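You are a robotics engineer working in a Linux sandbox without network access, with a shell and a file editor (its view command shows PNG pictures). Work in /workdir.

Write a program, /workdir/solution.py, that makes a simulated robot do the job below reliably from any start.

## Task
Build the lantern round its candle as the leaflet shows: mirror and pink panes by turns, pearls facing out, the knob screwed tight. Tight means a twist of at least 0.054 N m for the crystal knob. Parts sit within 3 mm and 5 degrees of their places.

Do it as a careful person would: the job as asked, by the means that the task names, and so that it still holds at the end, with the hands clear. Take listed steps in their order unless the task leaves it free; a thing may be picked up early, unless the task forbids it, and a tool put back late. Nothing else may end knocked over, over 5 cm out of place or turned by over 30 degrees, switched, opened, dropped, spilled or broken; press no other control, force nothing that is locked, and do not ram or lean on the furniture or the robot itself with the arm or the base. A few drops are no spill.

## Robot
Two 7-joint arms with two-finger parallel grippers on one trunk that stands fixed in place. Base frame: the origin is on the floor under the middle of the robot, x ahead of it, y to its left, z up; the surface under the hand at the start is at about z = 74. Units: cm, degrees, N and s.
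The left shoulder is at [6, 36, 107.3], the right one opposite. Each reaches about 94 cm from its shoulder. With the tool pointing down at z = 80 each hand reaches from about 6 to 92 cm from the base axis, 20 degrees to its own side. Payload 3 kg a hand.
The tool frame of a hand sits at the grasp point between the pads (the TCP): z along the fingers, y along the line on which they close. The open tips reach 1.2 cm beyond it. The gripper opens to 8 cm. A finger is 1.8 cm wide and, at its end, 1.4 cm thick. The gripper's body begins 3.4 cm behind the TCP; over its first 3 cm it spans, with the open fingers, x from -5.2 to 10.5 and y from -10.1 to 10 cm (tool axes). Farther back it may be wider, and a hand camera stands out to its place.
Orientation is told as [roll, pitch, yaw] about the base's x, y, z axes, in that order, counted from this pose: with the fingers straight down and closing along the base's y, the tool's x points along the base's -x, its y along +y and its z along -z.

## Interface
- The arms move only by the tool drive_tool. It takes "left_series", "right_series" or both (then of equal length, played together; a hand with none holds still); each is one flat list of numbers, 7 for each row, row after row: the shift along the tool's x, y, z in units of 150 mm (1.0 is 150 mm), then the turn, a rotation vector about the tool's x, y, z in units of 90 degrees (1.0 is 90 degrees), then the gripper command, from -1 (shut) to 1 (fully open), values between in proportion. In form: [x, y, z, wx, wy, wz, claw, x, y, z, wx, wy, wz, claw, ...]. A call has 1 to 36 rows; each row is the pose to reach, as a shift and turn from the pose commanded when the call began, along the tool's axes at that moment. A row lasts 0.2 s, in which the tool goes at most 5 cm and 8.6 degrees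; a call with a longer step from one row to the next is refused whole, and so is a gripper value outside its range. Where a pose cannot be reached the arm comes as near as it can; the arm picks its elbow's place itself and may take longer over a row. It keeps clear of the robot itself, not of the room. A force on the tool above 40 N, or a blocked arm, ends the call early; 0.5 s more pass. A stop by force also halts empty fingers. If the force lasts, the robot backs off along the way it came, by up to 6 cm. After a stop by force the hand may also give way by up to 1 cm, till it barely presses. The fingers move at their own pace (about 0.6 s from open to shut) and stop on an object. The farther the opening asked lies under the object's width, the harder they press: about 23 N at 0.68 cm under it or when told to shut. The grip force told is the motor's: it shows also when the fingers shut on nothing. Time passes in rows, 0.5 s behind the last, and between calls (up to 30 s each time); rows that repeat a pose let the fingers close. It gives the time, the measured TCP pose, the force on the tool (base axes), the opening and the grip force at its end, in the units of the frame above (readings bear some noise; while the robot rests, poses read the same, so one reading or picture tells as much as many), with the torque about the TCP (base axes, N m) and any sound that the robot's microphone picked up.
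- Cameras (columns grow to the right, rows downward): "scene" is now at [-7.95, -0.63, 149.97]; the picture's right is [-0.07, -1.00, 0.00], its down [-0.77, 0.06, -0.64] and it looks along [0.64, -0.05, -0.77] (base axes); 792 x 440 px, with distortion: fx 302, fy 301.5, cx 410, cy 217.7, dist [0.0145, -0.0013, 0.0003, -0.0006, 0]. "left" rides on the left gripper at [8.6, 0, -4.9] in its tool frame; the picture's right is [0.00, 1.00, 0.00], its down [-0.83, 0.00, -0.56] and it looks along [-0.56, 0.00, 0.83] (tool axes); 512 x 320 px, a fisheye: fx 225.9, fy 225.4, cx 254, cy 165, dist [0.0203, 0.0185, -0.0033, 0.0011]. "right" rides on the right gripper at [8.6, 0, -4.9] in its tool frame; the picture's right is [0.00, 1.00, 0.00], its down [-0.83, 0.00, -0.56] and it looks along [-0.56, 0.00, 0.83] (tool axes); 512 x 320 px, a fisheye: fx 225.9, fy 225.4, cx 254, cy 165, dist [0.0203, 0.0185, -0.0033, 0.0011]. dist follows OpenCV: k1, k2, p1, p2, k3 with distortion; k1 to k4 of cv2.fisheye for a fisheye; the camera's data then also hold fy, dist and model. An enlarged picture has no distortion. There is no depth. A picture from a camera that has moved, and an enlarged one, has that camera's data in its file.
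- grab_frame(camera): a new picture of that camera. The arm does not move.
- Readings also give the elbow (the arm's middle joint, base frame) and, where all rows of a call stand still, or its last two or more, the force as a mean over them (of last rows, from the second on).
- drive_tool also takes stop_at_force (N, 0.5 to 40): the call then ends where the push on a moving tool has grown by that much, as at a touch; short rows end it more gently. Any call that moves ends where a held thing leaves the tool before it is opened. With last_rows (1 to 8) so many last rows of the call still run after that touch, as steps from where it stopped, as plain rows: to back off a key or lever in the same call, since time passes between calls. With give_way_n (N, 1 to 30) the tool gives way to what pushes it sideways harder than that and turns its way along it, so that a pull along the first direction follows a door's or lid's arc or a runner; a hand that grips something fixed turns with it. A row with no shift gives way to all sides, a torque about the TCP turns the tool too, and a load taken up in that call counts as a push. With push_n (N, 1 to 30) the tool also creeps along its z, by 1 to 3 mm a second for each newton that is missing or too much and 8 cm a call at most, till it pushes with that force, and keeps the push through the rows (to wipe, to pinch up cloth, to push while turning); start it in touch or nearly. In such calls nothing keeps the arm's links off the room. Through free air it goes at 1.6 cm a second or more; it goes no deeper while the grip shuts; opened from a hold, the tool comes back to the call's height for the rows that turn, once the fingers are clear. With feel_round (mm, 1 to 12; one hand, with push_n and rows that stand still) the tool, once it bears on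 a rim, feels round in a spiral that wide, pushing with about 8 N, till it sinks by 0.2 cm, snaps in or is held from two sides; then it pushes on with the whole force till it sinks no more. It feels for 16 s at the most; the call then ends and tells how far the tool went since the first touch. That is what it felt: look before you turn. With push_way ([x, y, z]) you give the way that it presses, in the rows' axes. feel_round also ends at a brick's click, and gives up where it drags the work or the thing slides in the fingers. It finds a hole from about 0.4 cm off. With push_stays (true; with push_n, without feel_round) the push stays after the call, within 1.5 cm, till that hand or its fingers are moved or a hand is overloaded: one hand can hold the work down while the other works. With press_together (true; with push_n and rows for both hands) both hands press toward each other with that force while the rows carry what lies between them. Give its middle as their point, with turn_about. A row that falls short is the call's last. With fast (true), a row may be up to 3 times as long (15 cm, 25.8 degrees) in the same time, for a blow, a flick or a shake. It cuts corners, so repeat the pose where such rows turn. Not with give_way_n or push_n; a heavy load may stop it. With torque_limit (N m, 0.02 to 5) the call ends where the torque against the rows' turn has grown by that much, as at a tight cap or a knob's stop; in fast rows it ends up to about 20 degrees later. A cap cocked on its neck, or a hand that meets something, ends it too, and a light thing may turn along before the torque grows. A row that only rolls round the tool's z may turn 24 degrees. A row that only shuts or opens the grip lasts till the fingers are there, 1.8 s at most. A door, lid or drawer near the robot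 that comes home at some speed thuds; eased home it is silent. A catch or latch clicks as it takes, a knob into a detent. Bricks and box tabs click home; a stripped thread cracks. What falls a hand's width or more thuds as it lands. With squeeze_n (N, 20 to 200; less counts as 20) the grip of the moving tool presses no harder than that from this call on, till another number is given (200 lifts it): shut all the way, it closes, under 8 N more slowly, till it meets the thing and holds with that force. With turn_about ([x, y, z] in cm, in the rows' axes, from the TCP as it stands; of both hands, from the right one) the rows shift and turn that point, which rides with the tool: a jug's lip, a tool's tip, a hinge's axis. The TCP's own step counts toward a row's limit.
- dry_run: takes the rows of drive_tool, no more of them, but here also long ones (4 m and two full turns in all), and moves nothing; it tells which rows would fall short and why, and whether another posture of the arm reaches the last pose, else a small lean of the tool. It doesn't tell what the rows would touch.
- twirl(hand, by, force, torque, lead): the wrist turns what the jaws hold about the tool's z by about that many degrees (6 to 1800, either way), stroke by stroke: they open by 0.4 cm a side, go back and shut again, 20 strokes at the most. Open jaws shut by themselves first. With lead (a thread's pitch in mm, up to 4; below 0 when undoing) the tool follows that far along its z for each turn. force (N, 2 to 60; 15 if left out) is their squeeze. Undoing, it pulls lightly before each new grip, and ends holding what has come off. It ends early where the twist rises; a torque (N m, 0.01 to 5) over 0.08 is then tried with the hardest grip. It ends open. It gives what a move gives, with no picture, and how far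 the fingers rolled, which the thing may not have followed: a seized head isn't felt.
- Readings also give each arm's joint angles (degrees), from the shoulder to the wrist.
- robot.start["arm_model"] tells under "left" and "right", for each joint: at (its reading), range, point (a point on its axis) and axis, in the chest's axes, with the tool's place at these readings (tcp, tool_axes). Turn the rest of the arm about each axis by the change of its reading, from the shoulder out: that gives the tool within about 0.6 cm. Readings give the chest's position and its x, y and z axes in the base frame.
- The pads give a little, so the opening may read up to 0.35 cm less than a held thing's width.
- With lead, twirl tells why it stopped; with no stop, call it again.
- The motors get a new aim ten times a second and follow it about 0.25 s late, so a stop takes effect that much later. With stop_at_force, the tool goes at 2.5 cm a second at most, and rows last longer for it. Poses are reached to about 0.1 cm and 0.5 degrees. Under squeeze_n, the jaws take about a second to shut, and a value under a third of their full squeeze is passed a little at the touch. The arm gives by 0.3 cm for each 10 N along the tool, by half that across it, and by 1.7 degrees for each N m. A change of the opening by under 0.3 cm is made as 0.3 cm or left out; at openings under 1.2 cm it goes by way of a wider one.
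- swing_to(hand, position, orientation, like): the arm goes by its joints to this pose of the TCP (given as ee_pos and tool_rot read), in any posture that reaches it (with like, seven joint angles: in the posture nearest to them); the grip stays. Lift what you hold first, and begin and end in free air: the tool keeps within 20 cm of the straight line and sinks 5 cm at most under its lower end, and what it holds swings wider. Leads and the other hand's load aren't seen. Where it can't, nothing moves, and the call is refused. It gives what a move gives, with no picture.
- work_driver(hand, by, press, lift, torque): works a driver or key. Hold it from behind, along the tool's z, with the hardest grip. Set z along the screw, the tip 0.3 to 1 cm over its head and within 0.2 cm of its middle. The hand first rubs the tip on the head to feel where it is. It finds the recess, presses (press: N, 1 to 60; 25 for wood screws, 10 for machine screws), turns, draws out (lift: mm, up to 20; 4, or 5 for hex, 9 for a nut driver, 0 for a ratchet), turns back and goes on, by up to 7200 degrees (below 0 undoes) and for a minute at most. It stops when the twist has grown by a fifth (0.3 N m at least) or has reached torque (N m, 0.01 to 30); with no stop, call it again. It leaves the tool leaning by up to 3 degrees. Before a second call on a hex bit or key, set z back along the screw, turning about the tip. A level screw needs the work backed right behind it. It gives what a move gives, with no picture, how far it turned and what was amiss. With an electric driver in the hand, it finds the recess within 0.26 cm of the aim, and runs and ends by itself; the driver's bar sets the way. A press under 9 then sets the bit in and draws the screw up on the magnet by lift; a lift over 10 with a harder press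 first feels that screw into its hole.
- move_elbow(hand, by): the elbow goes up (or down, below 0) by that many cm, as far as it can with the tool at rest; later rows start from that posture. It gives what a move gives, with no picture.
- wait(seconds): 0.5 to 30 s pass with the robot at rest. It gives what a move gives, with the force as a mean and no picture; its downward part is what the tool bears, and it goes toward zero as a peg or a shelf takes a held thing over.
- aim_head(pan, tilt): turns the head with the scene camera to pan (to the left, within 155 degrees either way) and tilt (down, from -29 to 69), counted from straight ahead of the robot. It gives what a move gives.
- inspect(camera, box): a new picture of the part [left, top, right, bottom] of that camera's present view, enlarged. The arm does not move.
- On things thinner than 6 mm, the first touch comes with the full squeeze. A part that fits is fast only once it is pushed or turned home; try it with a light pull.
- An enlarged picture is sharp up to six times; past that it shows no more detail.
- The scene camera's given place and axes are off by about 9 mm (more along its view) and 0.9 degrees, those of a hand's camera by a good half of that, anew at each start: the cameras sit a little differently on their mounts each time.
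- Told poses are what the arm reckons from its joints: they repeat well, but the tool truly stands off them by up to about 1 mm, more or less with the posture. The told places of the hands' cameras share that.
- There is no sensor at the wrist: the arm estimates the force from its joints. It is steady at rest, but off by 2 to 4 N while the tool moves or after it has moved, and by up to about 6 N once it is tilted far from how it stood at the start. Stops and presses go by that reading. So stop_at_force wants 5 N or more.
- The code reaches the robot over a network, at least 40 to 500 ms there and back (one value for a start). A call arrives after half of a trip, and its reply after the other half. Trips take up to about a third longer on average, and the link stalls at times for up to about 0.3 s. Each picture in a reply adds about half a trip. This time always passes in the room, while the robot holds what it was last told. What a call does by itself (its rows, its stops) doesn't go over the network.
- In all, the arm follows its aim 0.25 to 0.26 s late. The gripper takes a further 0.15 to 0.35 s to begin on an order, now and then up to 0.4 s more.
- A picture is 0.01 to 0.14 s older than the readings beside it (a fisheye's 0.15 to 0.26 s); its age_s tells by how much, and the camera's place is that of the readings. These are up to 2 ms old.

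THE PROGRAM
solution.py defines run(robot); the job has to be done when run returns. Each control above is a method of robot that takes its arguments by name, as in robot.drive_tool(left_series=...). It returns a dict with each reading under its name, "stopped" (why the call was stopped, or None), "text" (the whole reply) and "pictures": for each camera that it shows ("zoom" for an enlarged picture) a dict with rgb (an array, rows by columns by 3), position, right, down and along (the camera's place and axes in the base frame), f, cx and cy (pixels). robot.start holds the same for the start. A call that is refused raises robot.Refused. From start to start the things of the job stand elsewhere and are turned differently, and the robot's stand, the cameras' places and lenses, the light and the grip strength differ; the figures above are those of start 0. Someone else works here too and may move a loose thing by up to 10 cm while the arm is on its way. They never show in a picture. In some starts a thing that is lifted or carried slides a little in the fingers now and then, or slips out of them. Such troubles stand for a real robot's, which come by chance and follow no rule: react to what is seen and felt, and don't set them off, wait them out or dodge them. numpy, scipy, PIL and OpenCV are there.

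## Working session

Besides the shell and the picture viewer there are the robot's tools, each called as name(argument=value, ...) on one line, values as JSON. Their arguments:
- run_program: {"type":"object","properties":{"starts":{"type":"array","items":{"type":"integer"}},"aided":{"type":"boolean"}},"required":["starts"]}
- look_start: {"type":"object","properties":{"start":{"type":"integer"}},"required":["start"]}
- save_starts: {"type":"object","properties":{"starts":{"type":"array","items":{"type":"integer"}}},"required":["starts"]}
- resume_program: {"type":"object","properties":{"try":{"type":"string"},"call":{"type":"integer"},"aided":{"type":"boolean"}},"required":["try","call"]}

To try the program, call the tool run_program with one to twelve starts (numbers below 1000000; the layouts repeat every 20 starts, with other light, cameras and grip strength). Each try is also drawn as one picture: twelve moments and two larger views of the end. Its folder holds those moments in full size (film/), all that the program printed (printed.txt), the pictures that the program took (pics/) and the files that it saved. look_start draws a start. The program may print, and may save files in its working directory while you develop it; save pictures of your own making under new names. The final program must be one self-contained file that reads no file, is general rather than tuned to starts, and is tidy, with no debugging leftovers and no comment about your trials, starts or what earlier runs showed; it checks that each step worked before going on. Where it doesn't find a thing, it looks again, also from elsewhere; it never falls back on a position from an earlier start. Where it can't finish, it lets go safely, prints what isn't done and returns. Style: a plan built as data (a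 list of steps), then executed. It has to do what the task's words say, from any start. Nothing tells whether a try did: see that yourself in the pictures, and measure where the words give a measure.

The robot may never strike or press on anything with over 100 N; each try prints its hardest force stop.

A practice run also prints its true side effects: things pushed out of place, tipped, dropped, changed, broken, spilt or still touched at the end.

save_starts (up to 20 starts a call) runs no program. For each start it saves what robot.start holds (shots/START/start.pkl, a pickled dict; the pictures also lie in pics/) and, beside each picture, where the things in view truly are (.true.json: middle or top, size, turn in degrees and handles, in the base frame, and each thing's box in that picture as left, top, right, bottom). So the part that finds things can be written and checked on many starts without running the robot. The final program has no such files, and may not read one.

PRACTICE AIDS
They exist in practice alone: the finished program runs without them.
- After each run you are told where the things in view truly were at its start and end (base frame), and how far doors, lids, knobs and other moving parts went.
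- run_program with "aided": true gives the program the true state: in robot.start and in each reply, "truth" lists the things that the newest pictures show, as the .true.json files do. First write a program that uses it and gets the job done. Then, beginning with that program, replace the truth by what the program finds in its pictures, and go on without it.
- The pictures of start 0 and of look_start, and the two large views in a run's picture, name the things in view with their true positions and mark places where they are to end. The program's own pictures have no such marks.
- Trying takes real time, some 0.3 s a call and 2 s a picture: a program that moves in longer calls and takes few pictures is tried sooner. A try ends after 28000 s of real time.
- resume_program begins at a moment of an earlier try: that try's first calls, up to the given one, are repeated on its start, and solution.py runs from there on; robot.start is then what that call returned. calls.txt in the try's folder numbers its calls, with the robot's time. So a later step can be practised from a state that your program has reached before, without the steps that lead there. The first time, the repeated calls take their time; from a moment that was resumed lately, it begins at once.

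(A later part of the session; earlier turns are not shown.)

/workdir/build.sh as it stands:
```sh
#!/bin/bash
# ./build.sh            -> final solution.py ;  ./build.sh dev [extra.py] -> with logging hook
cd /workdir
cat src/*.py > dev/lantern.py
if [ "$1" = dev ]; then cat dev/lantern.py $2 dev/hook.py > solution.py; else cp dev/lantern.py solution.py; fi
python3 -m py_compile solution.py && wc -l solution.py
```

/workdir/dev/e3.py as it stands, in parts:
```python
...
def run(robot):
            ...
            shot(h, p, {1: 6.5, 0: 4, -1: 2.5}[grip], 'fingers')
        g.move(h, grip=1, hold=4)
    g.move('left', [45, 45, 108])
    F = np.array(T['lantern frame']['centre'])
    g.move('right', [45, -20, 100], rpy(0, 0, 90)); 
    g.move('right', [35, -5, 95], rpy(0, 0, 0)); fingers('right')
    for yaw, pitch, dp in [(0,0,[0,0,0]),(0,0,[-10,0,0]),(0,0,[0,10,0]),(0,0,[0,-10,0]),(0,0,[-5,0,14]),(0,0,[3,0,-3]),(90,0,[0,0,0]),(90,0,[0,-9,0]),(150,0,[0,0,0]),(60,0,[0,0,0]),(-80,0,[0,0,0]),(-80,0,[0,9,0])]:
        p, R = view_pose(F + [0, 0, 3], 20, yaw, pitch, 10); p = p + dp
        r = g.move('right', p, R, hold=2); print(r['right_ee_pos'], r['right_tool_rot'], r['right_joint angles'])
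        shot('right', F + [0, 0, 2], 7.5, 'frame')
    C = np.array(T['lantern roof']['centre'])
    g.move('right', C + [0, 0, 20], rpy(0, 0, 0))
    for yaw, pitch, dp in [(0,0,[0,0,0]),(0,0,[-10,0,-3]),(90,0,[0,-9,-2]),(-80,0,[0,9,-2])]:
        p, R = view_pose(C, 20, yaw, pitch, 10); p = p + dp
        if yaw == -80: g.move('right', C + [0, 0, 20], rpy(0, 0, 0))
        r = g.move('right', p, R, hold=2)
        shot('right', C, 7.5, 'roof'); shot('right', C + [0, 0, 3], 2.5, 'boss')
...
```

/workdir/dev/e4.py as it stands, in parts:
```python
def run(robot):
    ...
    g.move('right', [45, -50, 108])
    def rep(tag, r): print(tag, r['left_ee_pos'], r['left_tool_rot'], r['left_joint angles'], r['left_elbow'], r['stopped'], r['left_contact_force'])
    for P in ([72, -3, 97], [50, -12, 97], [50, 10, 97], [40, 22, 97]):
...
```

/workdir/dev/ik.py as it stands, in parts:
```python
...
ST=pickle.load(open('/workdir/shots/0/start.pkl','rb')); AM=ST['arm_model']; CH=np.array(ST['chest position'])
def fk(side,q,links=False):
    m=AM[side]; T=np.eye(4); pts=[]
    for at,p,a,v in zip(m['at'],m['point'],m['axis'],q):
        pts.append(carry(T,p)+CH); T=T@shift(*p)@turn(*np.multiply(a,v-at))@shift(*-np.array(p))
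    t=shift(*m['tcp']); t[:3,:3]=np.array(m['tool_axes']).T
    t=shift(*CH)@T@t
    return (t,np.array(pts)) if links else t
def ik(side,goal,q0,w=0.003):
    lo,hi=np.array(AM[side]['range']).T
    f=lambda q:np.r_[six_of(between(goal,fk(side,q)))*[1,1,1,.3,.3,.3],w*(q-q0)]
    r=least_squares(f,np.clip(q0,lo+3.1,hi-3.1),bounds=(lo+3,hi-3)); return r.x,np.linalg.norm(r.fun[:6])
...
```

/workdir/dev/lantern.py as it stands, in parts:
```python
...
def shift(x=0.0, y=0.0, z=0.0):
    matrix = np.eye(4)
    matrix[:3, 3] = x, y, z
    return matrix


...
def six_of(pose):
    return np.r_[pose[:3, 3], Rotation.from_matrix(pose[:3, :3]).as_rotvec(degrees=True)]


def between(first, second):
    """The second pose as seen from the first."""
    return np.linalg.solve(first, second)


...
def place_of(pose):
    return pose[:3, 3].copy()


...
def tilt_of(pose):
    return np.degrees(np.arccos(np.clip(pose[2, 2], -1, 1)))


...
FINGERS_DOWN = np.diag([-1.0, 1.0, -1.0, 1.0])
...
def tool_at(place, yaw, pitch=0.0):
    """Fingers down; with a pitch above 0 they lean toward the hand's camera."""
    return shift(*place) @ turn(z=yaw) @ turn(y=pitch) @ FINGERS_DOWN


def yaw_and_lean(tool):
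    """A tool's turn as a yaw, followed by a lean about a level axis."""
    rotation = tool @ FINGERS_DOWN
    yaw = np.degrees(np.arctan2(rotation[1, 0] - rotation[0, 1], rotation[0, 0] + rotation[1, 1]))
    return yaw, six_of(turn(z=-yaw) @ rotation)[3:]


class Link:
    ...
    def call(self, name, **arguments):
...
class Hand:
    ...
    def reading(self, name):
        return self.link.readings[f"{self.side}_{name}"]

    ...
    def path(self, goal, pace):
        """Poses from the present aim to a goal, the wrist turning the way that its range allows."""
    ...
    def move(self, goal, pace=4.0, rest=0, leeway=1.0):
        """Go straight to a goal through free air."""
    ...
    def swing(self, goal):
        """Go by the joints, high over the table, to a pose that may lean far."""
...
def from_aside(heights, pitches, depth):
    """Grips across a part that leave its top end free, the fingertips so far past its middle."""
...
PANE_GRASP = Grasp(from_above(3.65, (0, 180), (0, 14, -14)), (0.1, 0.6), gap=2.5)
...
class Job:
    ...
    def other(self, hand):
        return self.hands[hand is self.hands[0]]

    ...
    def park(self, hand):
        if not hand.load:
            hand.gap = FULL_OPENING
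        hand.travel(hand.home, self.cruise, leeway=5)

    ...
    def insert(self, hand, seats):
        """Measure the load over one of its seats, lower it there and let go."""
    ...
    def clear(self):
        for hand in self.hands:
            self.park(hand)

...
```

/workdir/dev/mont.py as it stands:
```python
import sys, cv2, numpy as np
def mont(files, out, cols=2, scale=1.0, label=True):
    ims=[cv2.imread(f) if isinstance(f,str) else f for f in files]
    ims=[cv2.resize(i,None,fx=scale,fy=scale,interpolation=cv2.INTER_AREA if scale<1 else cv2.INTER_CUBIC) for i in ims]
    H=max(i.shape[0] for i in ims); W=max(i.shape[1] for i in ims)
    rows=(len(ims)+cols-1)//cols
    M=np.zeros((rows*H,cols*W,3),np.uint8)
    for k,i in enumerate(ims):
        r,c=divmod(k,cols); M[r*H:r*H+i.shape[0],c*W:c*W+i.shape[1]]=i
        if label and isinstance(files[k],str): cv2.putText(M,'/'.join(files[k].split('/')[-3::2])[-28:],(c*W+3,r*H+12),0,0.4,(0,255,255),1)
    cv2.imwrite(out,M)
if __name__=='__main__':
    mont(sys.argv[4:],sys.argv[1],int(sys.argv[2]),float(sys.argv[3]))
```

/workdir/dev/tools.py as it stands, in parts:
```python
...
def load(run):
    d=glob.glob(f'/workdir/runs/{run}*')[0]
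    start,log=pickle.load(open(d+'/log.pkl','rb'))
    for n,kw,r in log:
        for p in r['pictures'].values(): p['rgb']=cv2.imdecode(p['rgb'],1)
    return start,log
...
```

```bash
cd /workdir && cat dev/ik.py && cat dev/x_drop.py && cat dev/trace.py && cat dev/hook.py && cat dev/brief.sh
```

```text
import sys; sys.path.insert(0,'/workdir/dev')
from tools import *
ST=pickle.load(open('/workdir/shots/0/start.pkl','rb')); AM=ST['arm_model']; CH=np.array(ST['chest position'])
def fk(side,q,links=False):
    m=AM[side]; T=np.eye(4); pts=[]
    for at,p,a,v in zip(m['at'],m['point'],m['axis'],q):
        pts.append(carry(T,p)+CH); T=T@shift(*p)@turn(*np.multiply(a,v-at))@shift(*-np.array(p))
    t=shift(*m['tcp']); t[:3,:3]=np.array(m['tool_axes']).T
    t=shift(*CH)@T@t
    return (t,np.array(pts)) if links else t
def ik(side,goal,q0,w=0.003):
    lo,hi=np.array(AM[side]['range']).T
    f=lambda q:np.r_[six_of(between(goal,fk(side,q)))*[1,1,1,.3,.3,.3],w*(q-q0)]
    r=least_squares(f,np.clip(q0,lo+3.1,hi-3.1),bounds=(lo+3,hi-3)); return r.x,np.linalg.norm(r.fun[:6])
if __name__=='__main__':
    for s in ('left','right'): print(s,AM[s]['range'],fk(s,ST[s+'_joint angles'])[:3].round(2).tolist())
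    rows=[]
    for d in sorted(glob.glob('/workdir/runs/01[57]*')):
        st,log=pickle.load(open(d+'/log.pkl','rb'))
        for name,kw,q in log:
            if name=='drive_tool':
                for s,sg in (('left',1),('right',-1)):
                    if s+'_series' in kw:
                        p=np.array(q[s+'_ee_pos']); e=q[s+'_elbow']; rows.append((sg,*p,span(p,(6,36*sg,0)),*e,*q[s+'_joint angles']))
    A=np.array(rows)
    for sg in (1,-1):
        B=A[A[:,0]==sg][:,1:]; print('x y z d | elbow | joints'); print(np.percentile(B,[0,1,50,99,100],axis=0).round())


# ================= experiment: open the fingers on the usual way, once in each step, to practise the recovery
_insert, _perform, _PENDING = Job.insert, perform, [False]
def _insert2(job, hand, seats):
    if _PENDING[0]:
        _PENDING[0] = False
        rng = np.random.default_rng(int(abs(job.frame.place[0]) * 1000) + PROXY.n)
        goal = lifted(min((job.frame.pose @ seat @ np.linalg.inv(hand.load.pose) for seat in seats), key=hand.strain), job.cruise)
        if rng.random() < 0.6:
            hand.move(lifted(hand.aim, job.cruise), leeway=5); poses = hand.path(goal, 4.0); k = rng.integers(len(poses)); phase = 'cross'
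        else:
            poses = hand.path(lifted(hand.aim, job.cruise), 4.0); k = rng.integers(len(poses)); phase = 'rise'
        n = len(poses); poses = (poses + poses[-1:] * 3)[:min(k + 4, 20)]; k = min(k, 16)
        rows = np.array(hand.series(poses)[hand.side + '_series']).reshape(-1, 7); rows[k:, 6] = (hand.opening + 0.9) / 4 - 1
        hand.link.call('drive_tool', **{hand.side + '_series': [float(x) for x in rows.ravel()]})
        hand.aim = hand.tool; hand.link.call('wait', seconds=1); hand.fingers(0)
        S = job.things.get('stand')
        print('DROP', phase, k, n, 'from', place_of(hand.tool), [(o['centre'], o['yaw'], o['tilt']) for o in PROXY.truth or () if o['name'] == _NAMES[hand.load.kind] and (o['tilt'] > 4 or 'pane' not in o['name'])])
        raise Trouble('let fall for practice')
    return _insert(job, hand, seats)
Job.insert = _insert2
def perform(job, step):
    _PENDING[0] = any(word in step.text for word in DROP) and step not in _DROPPED
    _DROPPED.append(step)
    return _perform(job, step)
_DROPPED = []
_perform2 = perform
def perform(job, step):
    if not _perform2(job, replace(step, tries=3)):
        print('FAILED', step.text); job.give_up(); job.fitter = None
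        if 'pane' in step.text: raise SystemError('stop here')
    return True
_places = Job.places_to_look
Job.places_to_look = lambda job, name: __import__('itertools').islice(_places(job, name), 3)


# ================= development trace
_TRACE, _DEPTH = [], [0]
def _plain(o):
    if isinstance(o, View): return dict(t='View', n=o.n, error=o.camera.error.copy(), doubt=o.camera.doubt, name=o.camera.name, screens=o.screens)
    if isinstance(o, Part): return dict(t='Part', kind=o.kind, pose=o.pose.copy(), doubt=o.doubt, riders=_plain(o.riders), share=o.share, count=o.count)
    if isinstance(o, Camera): return dict(t='Camera', name=o.name, error=o.error.copy())
    if isinstance(o, (list, tuple)): return type(o)(_plain(x) for x in o)
    return o
_vi = View.__init__
def _view_init(self, *a, **k):
    _vi(self, *a, **k); self.n = PROXY.n
View.__init__ = _view_init
_NAMES = {'frame': 'lantern frame', 'stand': 'pane stand', 'candle': 'pillar candle', 'roof': 'lantern roof', 'knob': 'crystal knob', 'mirror pane': 'mirror pane', 'pink pane': 'pink pane', 'fallen candle': 'pillar candle', 'fallen mirror pane': 'mirror pane', 'fallen pink pane': 'pink pane'}
_MID = {'frame': (0, 0, 5), 'stand': (0, 0, 1.3), 'candle': (0, 0, 0.775), 'fallen candle': (0, 0, 0.775), 'fallen mirror pane': (0, 0, 0), 'fallen pink pane': (0, 0, 0), 'roof': (0, 0, 1.05), 'knob': (0, 0, -0.49), 'mirror pane': (0, -0.19, 0), 'pink pane': (0, -0.19, 0)}
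def _err(p, truth):
    c = [o for o in truth or () if o['name'] == _NAMES[p.kind]]
    if not c: return None
    m = carry(p.pose, _MID[p.kind]); o = min(c, key=lambda o: np.linalg.norm(m - o['centre']))
    yaw = heading(p.pose[:, 0]) - o['yaw']
    if p.kind == 'knob': yaw = heading(p.pose[:, 2]) - o['yaw'] - 180 if o['tilt'] > 45 else 0
    yaw = 0 if 'candle' in p.kind else wrap(yaw, {'frame': 60, 'roof': 60, 'stand': 180}.get(p.kind, 360))
    return m - o['centre'], yaw, tilt_of(p.pose), o['tilt']
def _say(p):
    if p is None: return 'None'
    s = f'{p.kind} {p.share:.2f}/{p.count}'
    e = _err(p, PROXY.truth)
    return s + (f' err {e[0][0]:.2f} {e[0][1]:.2f} {e[0][2]:.2f} yaw {e[1]:.1f} tilt {e[2]:.1f}/{e[3]}' if e else f' at {p.place}')
def _traced(name):
    f = globals()[name]
    def g(*a, **k):
        if _DEPTH[0]: return f(*a, **k)
        args = _plain(a); _DEPTH[0] += 1; t0 = _time.process_time()
        try: r = f(*a, **k)
        finally: _DEPTH[0] -= 1
        _TRACE.append((name, PROXY.n, args, _plain(r)))
        if name == 'scan': text = a[1] + ' ' + ' '.join(f'{s:.2f}@{p[0, 3]:.0f},{p[1, 3]:.0f}' for s, p in sorted(r, key=lambda i: -i[0])[:3])
        elif name == 'read_slot': text = f'{a[2]} ' + (_say(r.carried(a[1].pose)) if r else 'empty')
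        elif name == 'measure_camera': text = f'{six_of(r[0])} {_say(Part("frame", r[1]))} discord {r[2]:.1f}'
        else: text = ' | '.join(_say(p) for p in (r if isinstance(r, list) else [r]))
        print(f'   [{PROXY.n}] {name} {_time.process_time() - t0:.1f}s: {text}')
        return r
    globals()[name] = g
for _n in ('scan', 'identify', 'home_in', 'fit_pair', 'read_slot', 'measure_camera'): _traced(_n)
_feel = Hand.feel
def _feel2(self, goal, enough, **k):
    n = PROXY.n; r = _feel(self, goal, enough, **k)
    print(f'   [{PROXY.n}] feel {self.side} x{PROXY.n - n} short {r:.2f} (enough {enough:.2f}) at {place_of(self.tool)} t {self.link.readings["time_s"]}'); return r
Hand.feel = _feel2


# ================= development hook
import pickle as _pickle, time as _time, traceback as _tb
_run = run
_LOG = []
class _Proxy:
    def __init__(s, r): s._r = r; s.start = r.start; s.Refused = r.Refused; s.n = 0; s.truth = r.start.get('truth')
    def __getattr__(s, name):
        f = getattr(s._r, name)
        def g(**kw):
            s.n += 1
            r = f(**kw)
            q = {k: v for k, v in r.items() if k != 'pictures'}
            q['pictures'] = {c: {k: (cv2.imencode('.png', v)[1] if k == 'rgb' else v) for k, v in p.items()} for c, p in r.get('pictures', {}).items()}
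            _LOG.append((name, kw, q))
            if r.get('truth'): s.truth = r['truth']
            if r.get('stopped') and 'as much as was asked' not in r['stopped']: print(f'   [{s.n}] stopped:', r['stopped'])
            extra = [l for l in r.get('text', '').split('\n') if l and not l.startswith(('time_s', 'left_', 'right_', 'chest', 'head pan', 'left joints allow', 'right joints allow', 'taken')) and 'an f, cx' not in l and 'mean' not in l and 'so far' not in l and l != r.get('stopped')]
            if extra and name != 'dry_run': print(f'   [{s.n}] {name}:', ' | '.join(extra)[:400])
            return r
        return g
PROXY = None
def run(robot):
    global PROXY
    np.set_printoptions(precision=2, suppress=True, linewidth=170)
    PROXY = _Proxy(robot)
    import sys; _out = sys.stdout; sys.stdout = open('out.txt', 'w', buffering=1)
    try:
        _run(PROXY)
    except Exception:
        print(_tb.format_exc())
    finally:
        _pickle.dump((dict(robot.start), _LOG), open('log.pkl', 'wb')); _pickle.dump(globals().get('_TRACE'), open('trace.pkl', 'wb'))
#!/bin/bash
# dev/brief.sh RUN_DIR_GLOB : troubles, drops and good identifications only
for d in /workdir/runs/$1*; do echo "== ${d##*/}"; sed -n '/Done: measure how the left/,$p' $d/out.txt | grep -E -v 'read_slot|File|^    |Traceback|scan|so far|identify [a-z ]* 0\.[0-4]|(home_in|identify) stand|Done: meas|fit_pair frame 0.[6-9].*\| [a-z ]* (0.[6-9]|1.0)|short 0.0|heard|left the tool; the c|not held as it' | sed 's/ err / e /g; s/fallen /f./g; s/mirror pane/mir/g; s/pink pane/pink/g; s/stand the candle in the ring/C/; s/slide a //; s/ [0-9.]*s: / /' | cut -c1-${2:-150}; done
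```

```bash
cd /workdir && ls runs | tail -12 && grep -n "swing" runs/019_start84/out.txt | head; grep -n "swing" runs/018*/out.txt | head -30; cat dev/tools.py
```

```text
017_start78
017_start79
017_start80
017_start81
017_start82
018_start83
019_start84
019_start85
019_start86
019_start87
019_start88
019_start89
86:  slide a mirror pane into side 1: swing_to was refused: it found no way there; nothing moved
import sys,pickle,glob,time; sys.path.insert(0,'/workdir/dev')
import numpy as np, cv2
from lantern import *
from mont import mont
np.set_printoptions(precision=2,suppress=True,linewidth=170)
def load(run):
    d=glob.glob(f'/workdir/runs/{run}*')[0]
    start,log=pickle.load(open(d+'/log.pkl','rb'))
    for n,kw,r in log:
        for p in r['pictures'].values(): p['rgb']=cv2.imdecode(p['rgb'],1)
    return start,log
def overlay(view,items,s=1.0,text=''):
    im=cv2.resize(view.rgb[...,::-1],None,fx=s,fy=s,interpolation=cv2.INTER_CUBIC if s>=1 else cv2.INTER_AREA)
    for k,(shape,pose) in enumerate(items):
        for a in view.pixels(view.outline(shape,pose)[1]):
            if np.abs(a).max()<5000: cv2.circle(im,(int(((a[0]+.5)*s-.5)*16),int(((a[1]+.5)*s-.5)*16)),13,[(0,0,255),(0,255,0),(255,0,0),(255,0,255)][k%4],-1,cv2.LINE_AA,4)
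    cv2.putText(im,text,(3,13),0,.45,(0,255,255),1)
    return im
def tpose(truth,name):
    o=[o for o in truth if name in o['name']][0]; return o

class Trace:
    def __init__(s,run):
        s.dir=glob.glob(f'/workdir/runs/{run}*')[0]
        s.start,s.log=pickle.load(open(s.dir+'/log.pkl','rb')); s.items=pickle.load(open(s.dir+'/trace.pkl','rb'))
    def pic(s,n):
        p=dict(s.log[n-1][2]['pictures']['zoom']); p['rgb']=cv2.imdecode(p['rgb'],1); return p
    def make(s,o,cams=None):
        cams={} if cams is None else cams
        if isinstance(o,dict) and o.get('t')=='View':
            if o['name'] not in cams:
                c=cams[o['name']]=Camera(o['name'],s.start['pictures'][o['name']]); c.error=o['error'].copy(); c.doubt=o['doubt']
            v=View(s.pic(o['n']),cams[o['name']],o['screens']); v.n=o['n']; return v
        if isinstance(o,dict) and o.get('t')=='Camera':
            c=cams[o['name']]=Camera(o['name'],s.start['pictures'][o['name']]); c.error=o['error'].copy(); return c
        if isinstance(o,dict) and o.get('t')=='Part': return Part(o['kind'],o['pose'].copy(),o['doubt'],s.make(o['riders']),o['share'],o['count'])
        if isinstance(o,(list,tuple)): return type(o)(s.make(x,cams) for x in o)
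        return o
    def calls(s,name): return [n for f,n,a,r in s.items if f==name]
    def get(s,name,n):
        f,n,a,r=[i for i in s.items if i[0]==name and i[1]==n][0]; return s.make(a),s.make(r)
    def truth(s,n):
        for k in range(n,0,-1):
            if s.log[k-1][2].get('truth'): return s.log[k-1][2]['truth']
_src=open('/workdir/dev/trace.py').read(); exec(_src[_src.index('_NAMES ='):_src.index('def _say')])
def say(p,truth):
    e=_err(p,truth); return f'{p.kind} {p.share:.2f}/{p.count}'+(f' err {e[0][0]:.2f} {e[0][1]:.2f} {e[0][2]:.2f} yaw {e[1]:.1f} tilt {e[2]:.1f}/{e[3]}' if e else '')
err=_err
```

```bash
cd /workdir && cat > /tmp/t1.py <<'E'
import sys; sys.path.insert(0,'/workdir/dev')
from ik import *
for run in ('019_start84','019_start85'):
    st,log=pickle.load(open(f'/workdir/runs/{run}/log.pkl','rb'))
    print(run, st['left_joint angles'], st['right_joint angles'])
    for i,(n,kw,q) in enumerate(log):
        if n=='swing_to': print(i,kw,q['text'][:200])
print(AM['left'])
st,log=pickle.load(open(f'/workdir/runs/018_start83/log.pkl','rb'))
for i,(n,kw,q) in enumerate(log):
    if n in('swing_to','dry_run'): print(i,n,{k:v for k,v in kw.items() if 'series' not in k},q['text'][:300].replace('\n',' | '))
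E
python3 /tmp/t1.py; grep -n -B6 -A6 "swing_to was" runs/019_start84/out.txt | cut -c1-200
```

```text
019_start84 [-0.6, -19.5, 4.3, 150.4, 1.9, 49.2, 2.1] [31.4, -14.4, 9.5, 134.9, 2.7, 59.5, 39.3]
019_start85 [1.6, -4.3, 2.6, 134.9, 0.2, 49.3, 4.0] [12.8, 5.2, 5.6, 121.0, -0.6, 53.9, 18.7]
{'at': [14.76, -11.48, 6.61, 134.85, 1.56, 56.56, 20.36], 'range': [[-164.0, 164.0], [-99.0, 99.0], [-164.0, 164.0], [6.0, 174.0], [-164.0, 164.0], [-33.0, 179.0], [-209.0, 119.0]], 'point': [[6.0, 36.0, 0.0], [6.0, 36.0, 0.0], [-0.08, 37.6, 30.97], [7.44, 34.64, 32.6], [41.66, 21.69, 18.32], [41.66, 21.69, 18.32], [49.91, 18.63, 7.62]], 'axis': [[0.0, 0.0, -1.0], [0.2548, 0.967, 0.0], [0.1925, -0.0507, -0.98], [0.3621, 0.9318, 0.0229], [-0.7823, 0.2905, 0.551], [0.3482, 0.9374, 0.0002], [-0.0002, -0.0002, 1.0]], 'slides': [False, False, False, False, False, False, False], 'tcp': [49.92, 18.63, -2.38], 'tool_axes': [[-1.0, 0.0004, -0.0002], [0.0004, 1.0, 0.0002], [0.0002, 0.0002, -1.0]]}
80-  the mirror pane is not held as it should be
81-   [207] scan 5.2s: fallen mirror pane 0.43@54,10 0.36@54,9 0.21@54,13
82-   [213] identify 2.4s: fallen mirror pane 0.90/201 err -0.00 0.04 -0.16 yaw -0.2 tilt 54.6/54
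83-   [219] scan 6.8s: fallen mirror pane 0.40@53,10 0.37@53,10 0.24@67,22
84-   [225] identify 2.5s: fallen mirror pane 0.90/202 err 0.01 0.02 -0.11 yaw -0.4 tilt 54.4/54
85-   [230] feel left x1 short 0.03 (enough 0.90) at [53.75  8.47 78.56] t 428.6
86:  slide a mirror pane into side 1: swing_to was refused: it found no way there; nothing moved
87-FAILED slide a mirror pane into side 1
88-   [239] feel left x1 short 0.36 (enough 0.50) at [53.81  8.44 78.57] t 448.0
89-Traceback (most recent call last):
90-  File "solution.py", line 1746, in run
91-    _run(PROXY)
92-    ~~~~^^^^^^^
```

```bash
cd /workdir && cat > /tmp/t2.py <<'E'
import sys; sys.path.insert(0,'/workdir/dev')
from ik import *
rng=np.random.default_rng(0)
def sols(side,goal,n=25):
    lo,hi=np.array(AM[side]['range']).T; out=[]
    q0=np.array(ST[side+'_joint angles'])
    q,e=ik(side,goal,q0); out.append((np.linalg.norm(q-q0),q,e))
    for k in range(n):
        q,e=ik(side,goal,rng.uniform(lo,hi),w=1e-5)
        if e<0.1:
            out.append((np.linalg.norm(q-q0),q,e))
    return out
for side,sg in (('left',1),('right',-1)):
    for pitch in (-55,-70,-85):
        g=tool_at((44,0,110),-90*sg,pitch)
        s=sols(side,g)
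        print(side,pitch,'direct',s[0][1].round(),round(s[0][2],2),'elbow',fk(side,s[0][1],True)[1][3].round())
        for d,q,e in sorted(s[1:],key=lambda x:x[0])[:4]: print('    ',round(d),q.round(),'elbow',fk(side,q,True)[1][3].round())
E
python3 /tmp/t2.py
```

```text
left -55 direct [  31.  -14.    4.  140.   75.   45. -108.] 0.01 elbow [  6.  35. 140.]
     150 [  30.  -14.    4.  140.   75.   45. -108.] elbow [  6.  35. 140.]
     151 [  17.  -15.   16.  140.   77.   48. -109.] elbow [  5.  34. 140.]
     152 [  52.  -15.  -16.  141.   71.   41. -107.] elbow [  7.  38. 140.]
     159 [  -9.  -19.   40.  140.   82.   56. -110.] elbow [  3.  30. 139.]
left -70 direct [  23.  -13.    7.  143.   94.   56. -125.] 0.01 elbow [  6.  35. 140.]
     182 [-60.  96.  94. 143. -76.  28. -15.] elbow [ 29.  59. 105.]
     182 [ -18.  -19.   45.  143.   99.   66. -124.] elbow [  3.  29. 139.]
     182 [ -19.  -19.   46.  143.   99.   67. -124.] elbow [  3.  29. 139.]
     183 [ -21.  -20.   47.  143.  100.   68. -124.] elbow [  3.  28. 139.]
left -85 direct [  19.  -10.    8.  145.  106.   69. -137.] 0.01 elbow [  8.  34. 140.]
     183 [ -48.   59.   75.  130. -110.  -30.   31.] elbow [ 31.  52. 122.]
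     191 [120. -86. -93. 150. -43.   1. -48.] elbow [ 29.  59. 109.]
     191 [  35.   -9.   -8.  145.  105.   67. -138.] elbow [  9.  35. 140.]
     195 [120. -96. -94. 146. -68.   9. -29.] elbow [ 29.  59. 103.]
right -55 direct [  26.  -14.    8.  140.   76.   46. -108.] 0.01 elbow [  5. -35. 140.]
     149 [  20.  -15.   14.  140.   77.   48. -109.] elbow [  5. -34. 140.]
     160 [  71.  -18.  -33.  141.   66.   36. -104.] elbow [  9. -40. 139.]
     161 [-69.  49. 107. 147.  -5.  15. -56.] elbow [ 21. -54. 130.]
     162 [-69.  48. 108. 147.  -2.  15. -57.] elbow [ 21. -54. 130.]
right -70 direct [  19.  -13.   11.  143.   94.   56. -125.] 0.01 elbow [  6. -34. 140.]
     163 [-64.  66.  97. 150. -18.   5. -55.] elbow [ 26. -58. 121.]
     170 [-60.  96.  94. 143. -76.  28. -15.] elbow [ 29. -59. 105.]
     170 [  20.  -13.   10.  143.   94.   56. -125.] elbow [  6. -34. 140.]
     173 [  41.  -13.  -10.  143.   92.   52. -125.] elbow [  7. -37. 140.]
right -85 direct [  15.  -10.   11.  145.  107.   70. -137.] 0.01 elbow [  8. -34. 140.]
     168 [-60.  86.  88. 150. -41.   1. -49.] elbow [ 29. -59. 109.]
     171 [-60.  96.  86. 146. -68.   9. -29.] elbow [ 29. -59. 103.]
     187 [  12.  -10.   14.  145.  107.   70. -137.] elbow [  8. -33. 140.]
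     189 [  -4.  -11.   29.  145.  108.   73. -136.] elbow [  7. -32. 140.]
```

```bash
cd /workdir && cat > /tmp/x.py <<'E'

def run(robot):
    job = Job(robot)
    def show(t, h): print(t, h.side, np.round(h.reading('joint angles')), 'elbow', np.round(h.reading('elbow')), 'miss', six_of(between(h.aim, h.tool)), 't', job.link.readings['time_s'])
    job.clear()
    for giver in job.hands:
        taker = job.other(giver)
        for pitch in (0, -30, -60):
            grip = from_aside((-1.6,), (pitch,), 1.0)[0]
            a = tilt_of(np.linalg.inv(grip) @ FINGERS_DOWN)
            g = tool_at((44, 0, 110), -90 * giver.sign, -10 - a / 2)
            pane = g @ np.linalg.inv(grip)
            t = min((pane @ q for q in PANE_GRASP.tools[::3]), key=taker.strain)
            print('==', giver.side, pitch, a, 'taker', place_of(t), yaw_and_lean(t))
            try:
                giver.move(g); show('straight', giver)
                taker.move(t @ shift(z=-12)); show('straight', taker)
                taker.move(t @ shift(z=-4)); show('in', taker)
                taker.move(t @ shift(z=-12))
            except Trouble as e: print('TROUBLE', e); show('', giver); show('', taker)
            try:
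                job.park(taker); job.park(giver); show('parked', giver); show('parked', taker)
            except Trouble as e: print('TROUBLE', e)
    for giver in job.hands:
        for pitch in (-55, -85):
            for like in (1, 0):
                g = tool_at((44, 0, 110), -90 * giver.sign, pitch)
                angles = Rotation.from_matrix((g @ FINGERS_DOWN)[:3, :3]).as_euler("xyz", degrees=True)
                try:
                    job.link.call('swing_to', hand=giver.side, position=place_of(g).tolist(), orientation=angles.tolist(), **(dict(like=giver.posture) if like else {}))
                    giver.aim = giver.tool; show(f'swung {pitch} {like}', giver)
                    giver.swing(giver.home); show('home', giver)
                except Trouble as e: print('TROUBLE', giver.side, pitch, like, e); giver.swung = False; job.park(giver)
E
./build.sh dev /tmp/x.py
```

```text
1696 solution.py
```

run_program(starts=[80], aided=true)

```text
start 80: the program ran to its end; ended at 175 s after 54 calls; force stops 0; side effects: none; picture: runs/020_start80/film.png
truly, at the start (base frame, cm): lantern frame middle [57.9, -9.0, 79.0], turned -22.0 degrees; pillar candle middle [43.4, -28.9, 79.3], turned -86.0 degrees; mirror pane middle [53.5, 18.3, 79.9], turned -112.0 degrees; pink pane middle [50.5, 10.9, 79.9], turned -112.0 degrees; mirror pane middle [48.0, 20.6, 79.9], turned -112.0 degrees; pink pane middle [44.9, 13.2, 79.9], turned -112.0 degrees; mirror pane middle [42.4, 22.9, 79.9], turned -112.0 degrees; pink pane middle [39.4, 15.5, 79.9], turned -112.0 degrees; lantern roof middle [57.1, -26.7, 78.8], turned -14.0 degrees; crystal knob middle [43.5, -40.8, 76.2], turned 44.0 degrees; roof stand middle [51.2, -32.3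, 74.9], turned -86.0 degrees; pane stand middle [46.6, 16.8, 75.3], turned -112.0 degrees; lantern leaflet middle [85.4, 15.9, 87.3], turned -77.0 degrees
truly, at the end (base frame, cm): lantern frame middle [57.9, -9.0, 79.0], turned -22.0 degrees; pillar candle middle [43.4, -28.9, 79.3], turned -86.0 degrees; mirror pane middle [53.5, 18.3, 79.9], turned -112.0 degrees; pink pane middle [50.5, 10.9, 79.9], turned -112.0 degrees; mirror pane middle [48.0, 20.6, 79.9], turned -112.0 degrees; pink pane middle [44.9, 13.2, 79.9], turned -112.0 degrees; mirror pane middle [42.4, 22.9, 79.9], turned -112.0 degrees; pink pane middle [39.4, 15.5, 79.9], turned -112.0 degrees; lantern roof middle [57.1, -26.7, 78.8], turned -14.0 degrees; crystal knob middle [43.5, -40.8, 76.2], turned 44.0 degrees; roof stand middle [51.2, -32.3, 74.9], turned -86.0 degrees
```

```bash
cd /workdir && cut -c1-220 runs/020_start80/out.txt
```

```text
== left 0 89.99999999999999 taker [ 44.    -3.18 114.19] (np.float64(9.716809583434507e-15), array([35.,  0.,  0.]))
straight left [ 97. -28. -56. 143.  49.  24. -94.] elbow [ 14.  46. 137.] miss [-0.    0.06  0.03  0.06 -0.    0.04] t 9.0
straight right [ 23. -28.  -0. 129.  35.  68.  13.] elbow [ -1. -39. 139.] miss [-0.04 -0.06  0.03  0.07  0.06  0.04] t 12.6
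in right [ 26. -23.   4. 134.  39.  57.  11.] elbow [  2. -38. 140.] miss [-0.04 -0.04  0.05  0.07  0.11  0.08] t 13.8
parked left [ -8. -30. -12. 146.  -7.  63. -15.] elbow [ -3.  37. 139.] miss [ 0.08  0.06 -0.01 -0.07  0.07 -0.07] t 23.1
parked right [ -1. -31. -18. 146. -10.  63. -13.] elbow [ -4. -39. 138.] miss [ 0.02  0.05 -0.03 -0.11 -0.24 -0.07] t 23.1
== left -30 119.99999999999999 taker [ 44.    -4.34 113.  ] (np.float64(1.1637977447907874e-14), array([50.,  0.,  0.]))
straight left [114. -57. -74. 149.  28.   7. -89.] elbow [ 24.  56. 126.] miss [-0.01  0.08  0.01  0.07  0.21  0.02] t 28.1
straight right [ 27. -31. -11. 139.  48.  63.  -2.] elbow [ -2. -42. 139.] miss [-0.02  0.03  0.07  0.14 -0.06  0.14] t 30.9
in right [ 32. -25.  -6. 142.  56.  53.  -5.] elbow [  1. -40. 139.] miss [ 0.01 -0.02  0.03  0.14 -0.01  0.1 ] t 31.9
parked left [ -9. -30. -12. 146.  -6.  63. -16.] elbow [ -3.  36. 139.] miss [ 0.05 -0.05  0.03  0.28  0.07 -0.14] t 40.5
parked right [ -2. -30. -18. 146. -10.  63. -13.] elbow [ -3. -38. 138.] miss [-0.    0.04  0.04 -0.04 -0.07 -0.  ] t 40.5
== left -60 149.99999999999997 taker [ 44.    -4.92 111.87] (np.float64(1.3810456629049019e-14), array([65.,  0., -0.]))
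straight left [119. -81. -83. 153.  10.  -2. -89.] elbow [ 28.  59. 113.] miss [ 0.03 -0.01 -0.06 -0.07 -0.14  0.1 ] t 46.3
straight right [ 30. -31. -21. 146.  62.  64. -19.] elbow [ -1. -43. 138.] miss [-0.03 -0.01 -0.02  0.07  0.13 -0.06] t 48.7
in right [ 36. -24. -15. 146.  73.  56. -24.] elbow [  3. -41. 139.] miss [-0.   -0.01  0.06  0.07  0.1  -0.12] t 49.9
parked left [-10. -29. -10. 146.  -6.  63. -16.] elbow [ -3.  36. 139.] miss [-0.02 -0.01 -0.01  0.07  0.07 -0.07] t 59.4
parked right [ -2. -30. -18. 146. -10.  64. -13.] elbow [ -3. -38. 138.] miss [ 0.    0.07  0.02 -0.01  0.14  0.  ] t 59.4
== right 0 89.99999999999999 taker [ 44.     3.18 114.19] (np.float64(-8.710918569738753e-15), array([-35.,  -0.,   0.]))
straight right [104. -37. -63. 146.  32.  18. -82.] elbow [ 17. -50. 135.] miss [ 0.03 -0.01 -0.03  0.2   0.07  0.04] t 64.5
straight left [ 14. -28.   8. 128.  38.  70.  10.] elbow [ -2.  37. 139.] miss [ 0.01 -0.    0.02 -0.07 -0.   -0.  ] t 68.1
in left [ 16. -24.  12. 134.  42.  59.   8.] elbow [  0.  36. 140.] miss [-0.01  0.05  0.02 -0.07  0.04  0.06] t 69.3
parked right [ -2. -30. -17. 146. -10.  63. -13.] elbow [ -3. -38. 139.] miss [-0.07  0.04  0.01  0.14  0.    0.  ] t 79.4
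parked left [-10. -30. -11. 146.  -6.  63. -16.] elbow [ -3.  36. 139.] miss [-0.01 -0.    0.   -0.16 -0.    0.04] t 79.4
== right -30 119.99999999999999 taker [ 44.     4.34 113.  ] (np.float64(-6.7897507052653864e-15), array([-50.,  -0.,   0.]))
straight right [115. -60. -76. 150.  15.   5. -80.] elbow [ 24. -57. 125.] miss [ 0.03  0.01 -0.05  0.08  0.07 -0.07] t 85.0
straight left [ 16. -30.  -2. 138.  52.  68.  -4.] elbow [ -3.  39. 139.] miss [-0.   -0.05  0.07 -0.35  0.19 -0.12] t 87.6
in left [ 20. -25.   4. 141.  60.  56.  -8.] elbow [  0.  37. 139.] miss [ 0.06 -0.03  0.    0.07 -0.04  0.05] t 88.6
parked right [ -3. -30. -17. 146.  -9.  63. -14.] elbow [ -3. -38. 139.] miss [ 0.01 -0.06  0.01 -0.07  0.   -0.14] t 97.2
parked left [-10. -29. -10. 146.  -6.  63. -16.] elbow [ -3.  36. 139.] miss [-0.04 -0.    0.02 -0.03 -0.   -0.03] t 97.2
== right -60 149.99999999999997 taker [ 44.     4.92 111.87] (np.float64(-4.6172715241242405e-15), array([-65.,  -0.,   0.]))
straight right [119. -81. -84. 153.   2.  -2. -83.] elbow [ 28. -59. 113.] miss [ 0.04 -0.   -0.01  0.07 -0.    0.02] t 102.4
straight left [ 19. -29. -11. 146.  66.  68. -21.] elbow [ -2.  40. 139.] miss [-0.01  0.02  0.02 -0.07 -0.13 -0.06] t 104.9
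in left [ 25. -23.  -5. 146.  76.  60. -25.] elbow [  2.  39. 140.] miss [ 0.01  0.08 -0.01 -0.07  0.06  0.03] t 105.9
parked right [ -4. -30. -16. 146.  -9.  63. -14.] elbow [ -3. -38. 139.] miss [-0.01 -0.04 -0.03  0.07  0.    0.  ] t 114.3
parked left [-10. -29. -10. 146.  -6.  63. -16.] elbow [ -2.  36. 139.] miss [-0.03 -0.04  0.05 -0.06  0.14  0.14] t 114.3
swung -55 1 left [ 94. -26. -53. 143.  53.  26. -96.] elbow [ 13.  45. 138.] miss [-0.  0. -0.  0. -0. -0.] t 118.1
home left [-21. -29.  -0. 146.   0.  63. -22.] elbow [ -2.  33. 139.] miss [-0.  0. -0. -0.  0. -0.] t 122.2
swung -55 0 left [  51.  -15.  -15.  140.   71.   41. -107.] elbow [  7.  38. 140.] miss [-0.  0. -0. -0.  0.  0.] t 125.1
home left [-21. -29.  -0. 146.  -0.  63. -21.] elbow [ -2.  33. 139.] miss [-0.  0. -0. -0. -0.  0.] t 128.0
swung -85 1 left [ -61.   79.  100.  152.   25.   -0. -100.] elbow [ 28.  59. 115.] miss [-0.  0. -0.  0.  0. -0.] t 132.7
home left [-21. -29.   0. 146.   0.  63. -21.] elbow [ -2.  33. 139.] miss [-0.  0. -0. -0.  0. -0.] t 137.3
swung -85 0 left [  24.   -9.    2.  145.  106.   69. -138.] elbow [  9.  34. 140.] miss [-0.  0. -0.  0.  0.  0.] t 141.0
home left [-22. -29.   0. 146.   0.  63. -22.] elbow [ -2.  33. 139.] miss [ 0.  0.  0. -0. -0.  0.] t 144.6
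swung -55 1 right [113. -54. -76. 146. -22.  17. -43.] elbow [ 23. -55. 127.] miss [-0. -0.  0. -0. -0. -0.] t 148.7
home right [  5. -32. -24. 146. -14.  64. -10.] elbow [ -4. -40. 138.] miss [-0.  0. -0. -0.  0.  0.] t 153.3
swung -55 0 right [  51.  -15.  -15.  141.   71.   41. -107.] elbow [  7. -38. 140.] miss [-0. -0.  0.  0. -0. -0.] t 156.4
home right [  5. -32. -24. 146. -14.  64. -10.] elbow [ -4. -40. 138.] miss [ 0. -0.  0.  0.  0.  0.] t 159.5
swung -85 1 right [119. -80. -81. 152.  17.  -1. -94.] elbow [ 28. -59. 114.] miss [-0. -0.  0. -0.  0.  0.] t 163.5
home right [  5. -32. -24. 146. -14.  64.  -9.] elbow [ -4. -40. 138.] miss [-0.  0. -0.  0.  0.  0.] t 167.5
swung -85 0 right [  28.   -9.   -2.  145.  106.   68. -138.] elbow [  9. -35. 140.] miss [-0.  0.  0.  0. -0. -0.] t 171.4
home right [  5. -32. -24. 146. -14.  64. -10.] elbow [ -4. -40. 138.] miss [-0.  0. -0. -0.  0.  0.] t 175.2
```

```bash
cd /workdir && cat dev/reach.py; cat dev/strays.py | head -60; cat dev/ed.py
```

```text
import sys,os; sys.path.insert(0,'/workdir/dev')
from tools import *
D=pickle.load(open('/workdir/dev/drops.pkl','rb')); R=pickle.load(open('/workdir/dev/strays.pkl','rb'))
class Rb:
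    def __init__(s,k): s.start=pickle.load(open(f'/workdir/shots/{k}/start.pkl','rb'))
class Done(Exception): pass
for i,best in R:
    run,n,pics,things,level,at,o=D[i]
    p=min(best,key=lambda p:np.linalg.norm(p.place-o['centre']))
    if np.linalg.norm(p.place-o['centre'])>1: print(i,'not found'); continue
    roll=heading(p.pose[2])+90; p0=p; p=replace(p,pose=p.pose@turn(z=roll)); assert abs(p.pose[2,0])<1e-6
    print(i,o['name'][:4],o['tilt'],f'roll {roll:.0f} z {p.place[2]-level:.1f}',end=': ')
    for empty in (False,True):
        p=replace(p0,pose=p0.pose@turn(z=roll))
        job=Job(Rb(0)); job.level=level; job.things={t.kind:replace(t,riders=() if empty and t.kind=='stand' else t.riders) for t in things}
        ch=job.choose; got={}; ok=False
        def spy(parts,grasps,goals=()):
            got['goal']=goals[0]; got['c']=ch(parts,grasps,goals); raise Done
        for k in range(4):
            try:
                hand,part,grasp,grip=ch([p,replace(p,pose=p.pose@turn(y=180))],[FALLEN_PANE_GRASP]); t=part.pose@grip
                k=[j for j,g in enumerate(grasp.tools) if g is grip][0]; near=job.obstacles(p); ok=True
                print(f'{hand.side} along {(1,-1.6,-4.2)[k//5]} pitch {-15*(k%5)} lean {180-tilt_of(t):.0f} strain {hand.strain(t):.0f} body {room(t,HAND_BODY,near):.1f} fingers {room(t,finger_boxes(6.5),near):.1f} ',end=''); break
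            except Blocked: pass
            try: t,slide=job.way_out(job.hand_for(p.place),p)
            except Blocked: print('BLOCKED',end=' || '); break
            near=job.obstacles(p)
            print(place_of(slide)[:2].round(),f'lean {180-tilt_of(t):.0f} body {room(t,HAND_BODY,near):.1f}/{room(slide@t,HAND_BODY,near):.1f}',end=' | '); p=p.carried(slide)
        if ok: break
    print()
import sys,os; sys.path.insert(0,'/workdir/dev')
from tools import *
from multiprocessing import Pool
D=pickle.load(open('/workdir/dev/drops.pkl','rb'))
def one(i):
    run,n,pics,things,level,at,o=D[i]
    views=[]
    for p,e,sc,name in pics:
        c=Camera(name,p); c.error=e; c.doubt=0; views.append(View(p,c,sc).blot_out(things))
    kind='fallen '+o['name']; t0=time.time()
    mid=np.array([*o['centre'][:2],level])+[1.3,-2.1,0]
    found=scan([views[0],views[2]],kind,mid,13); t1=time.time()
    txt=f"{i} {kind[7:11]} tilt {o['tilt']} scan {t1-t0:.0f}s "; best=[]
    for pose in likeliest(found,2):
        sc=[s for s,p in found if p is pose][0]
        p=identify(views[1:],kind,(*pose[:2,3],level),solids_of(things))
        txt+=f"| {sc:.2f} d{span(place_of(pose),o['centre']):.1f} t{tilt_of(pose):.0f} -> {p.share:.2f}/{p.count} e{np.linalg.norm(p.place-o['centre']):.2f} t{tilt_of(p.pose):.0f} "
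        best.append(p)
    print(txt,f'{time.time()-t1:.0f}s',flush=True)
    return i,best,overlay(views[1],[(p.shape,p.pose) for p in best[:1]],0.5,str(i))
idx=[i for i in range(len(D)) if i not in (3,5,6,18,27)]
with Pool(2) as P: res=P.map(one,idx,1)
pickle.dump([(i,b) for i,b,_ in res],open('/workdir/dev/strays.pkl','wb'))
mont([r[2] for r in res],'/workdir/m.png',6,1.0)
def sub(path, old, new, count=1):
    s=open(path).read(); assert s.count(old)>=1,(path,old[:60]); open(path,'w').write(s.replace(old,new,count))
def cut(path, a, b, new):
    s=open(path).read(); i=s.index(a); j=s.index(b,i) if b else len(s); open(path,'w').write(s[:i]+new+s[j:])
G,S,V,R,J=['/workdir/src/'+n for n in ('1_geometry.py','2_shapes.py','3_vision.py','4_robot.py','5_job.py')]
```

```bash
cd /workdir && cat src/*.py > dev/lantern.py && timeout 500 python3 dev/reach.py 2>&1 | cut -c1-210
```

```text
0 mirr 39 roll 18 z 6.5: BLOCKED || left along -1.6 pitch -45 lean 7 strain 88 body 7.7 fingers 3.7 
1 not found
2 mirr 90 roll -10 z 0.5: left along -4.2 pitch 0 lean 1 strain 44 body 4.6 fingers 8.8 
4 mirr 90 roll 0 z 0.2: left along -4.2 pitch 0 lean 0 strain 73 body 1.1 fingers 2.1 
7 pink 105 roll 3 z 0.5: left along -4.2 pitch -15 lean 1 strain 94 body 2.9 fingers 1.2 
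8 mirr 90 roll -9 z 0.6: [-5. -2.] lean 18 body 0.3/1.4 | [-5.  0.] lean 0 body 2.3/2.4 | left along -4.2 pitch 0 lean 0 strain 34 body 1.9 fingers 5.1 
9 pink 37 roll -6 z 6.9: left along -1.6 pitch -45 lean 8 strain 70 body 0.9 fingers 1.0 
10 not found
11 mirr 36 roll 0 z 7.4: left along -4.2 pitch -60 lean 6 strain 82 body 3.2 fingers 0.5 
12 pink 90 roll 9 z 0.7: left along -4.2 pitch -30 lean 32 strain 103 body 0.4 fingers 0.2 
13 mirr 90 roll 0 z 0.1: [5. 1.] lean 18 body 0.3/0.1 | [ 4. -3.] lean 18 body 1.1/1.4 | left along -1.6 pitch 0 lean 0 strain 83 body 1.1 fingers 2.5 
14 not found
15 mirr 85 roll 2 z 0.7: [ 5. -1.] lean 15 body 1.7/2.2 | left along -4.2 pitch 0 lean 5 strain 39 body 1.8 fingers 0.6 
16 mirr 90 roll 0 z 2.7: left along 1 pitch 0 lean 0 strain 41 body 1.6 fingers -0.6 
17 pink 37 roll 7 z 6.7: left along -1.6 pitch -45 lean 8 strain 52 body 0.7 fingers 0.8 
19 mirr 90 roll 0 z 3.1: left along -4.2 pitch -15 lean 15 strain 153 body 0.8 fingers -0.4 
20 pink 37 roll 6 z 6.8: left along -1.6 pitch -45 lean 8 strain 49 body 0.8 fingers 0.7 
21 mirr 90 roll -9 z 0.6: [ 3. -4.] lean 0 body 1.3/1.4 | left along 1 pitch 0 lean 0 strain 65 body 1.2 fingers 0.1 
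22 mirr 17 roll -3 z 7.1: left along -4.2 pitch -60 lean 13 strain 62 body 2.8 fingers 1.1 
23 pink 75 roll -8 z 1.8: left along -4.2 pitch -30 lean 15 strain 60 body 0.5 fingers -0.4 
24 mirr 109 roll 0 z 1.8: left along 1 pitch -15 lean 4 strain 116 body 2.2 fingers 2.3 
25 mirr 34 roll -1 z 7.4: left along -1.6 pitch -60 lean 4 strain 66 body 1.0 fingers 0.1 
26 pink 90 roll -8 z 0.3: [ 5. -2.] lean 1 body 0.7/0.3 | [ 5. -1.] lean 17 body 1.2/1.2 | left along 1 pitch 0 lean 1 strain 67 body 1.2 fingers 0.8 
28 pink 104 roll -3 z 1.3: left along 1 pitch -15 lean 1 strain 110 body 3.0 fingers 4.5 
```

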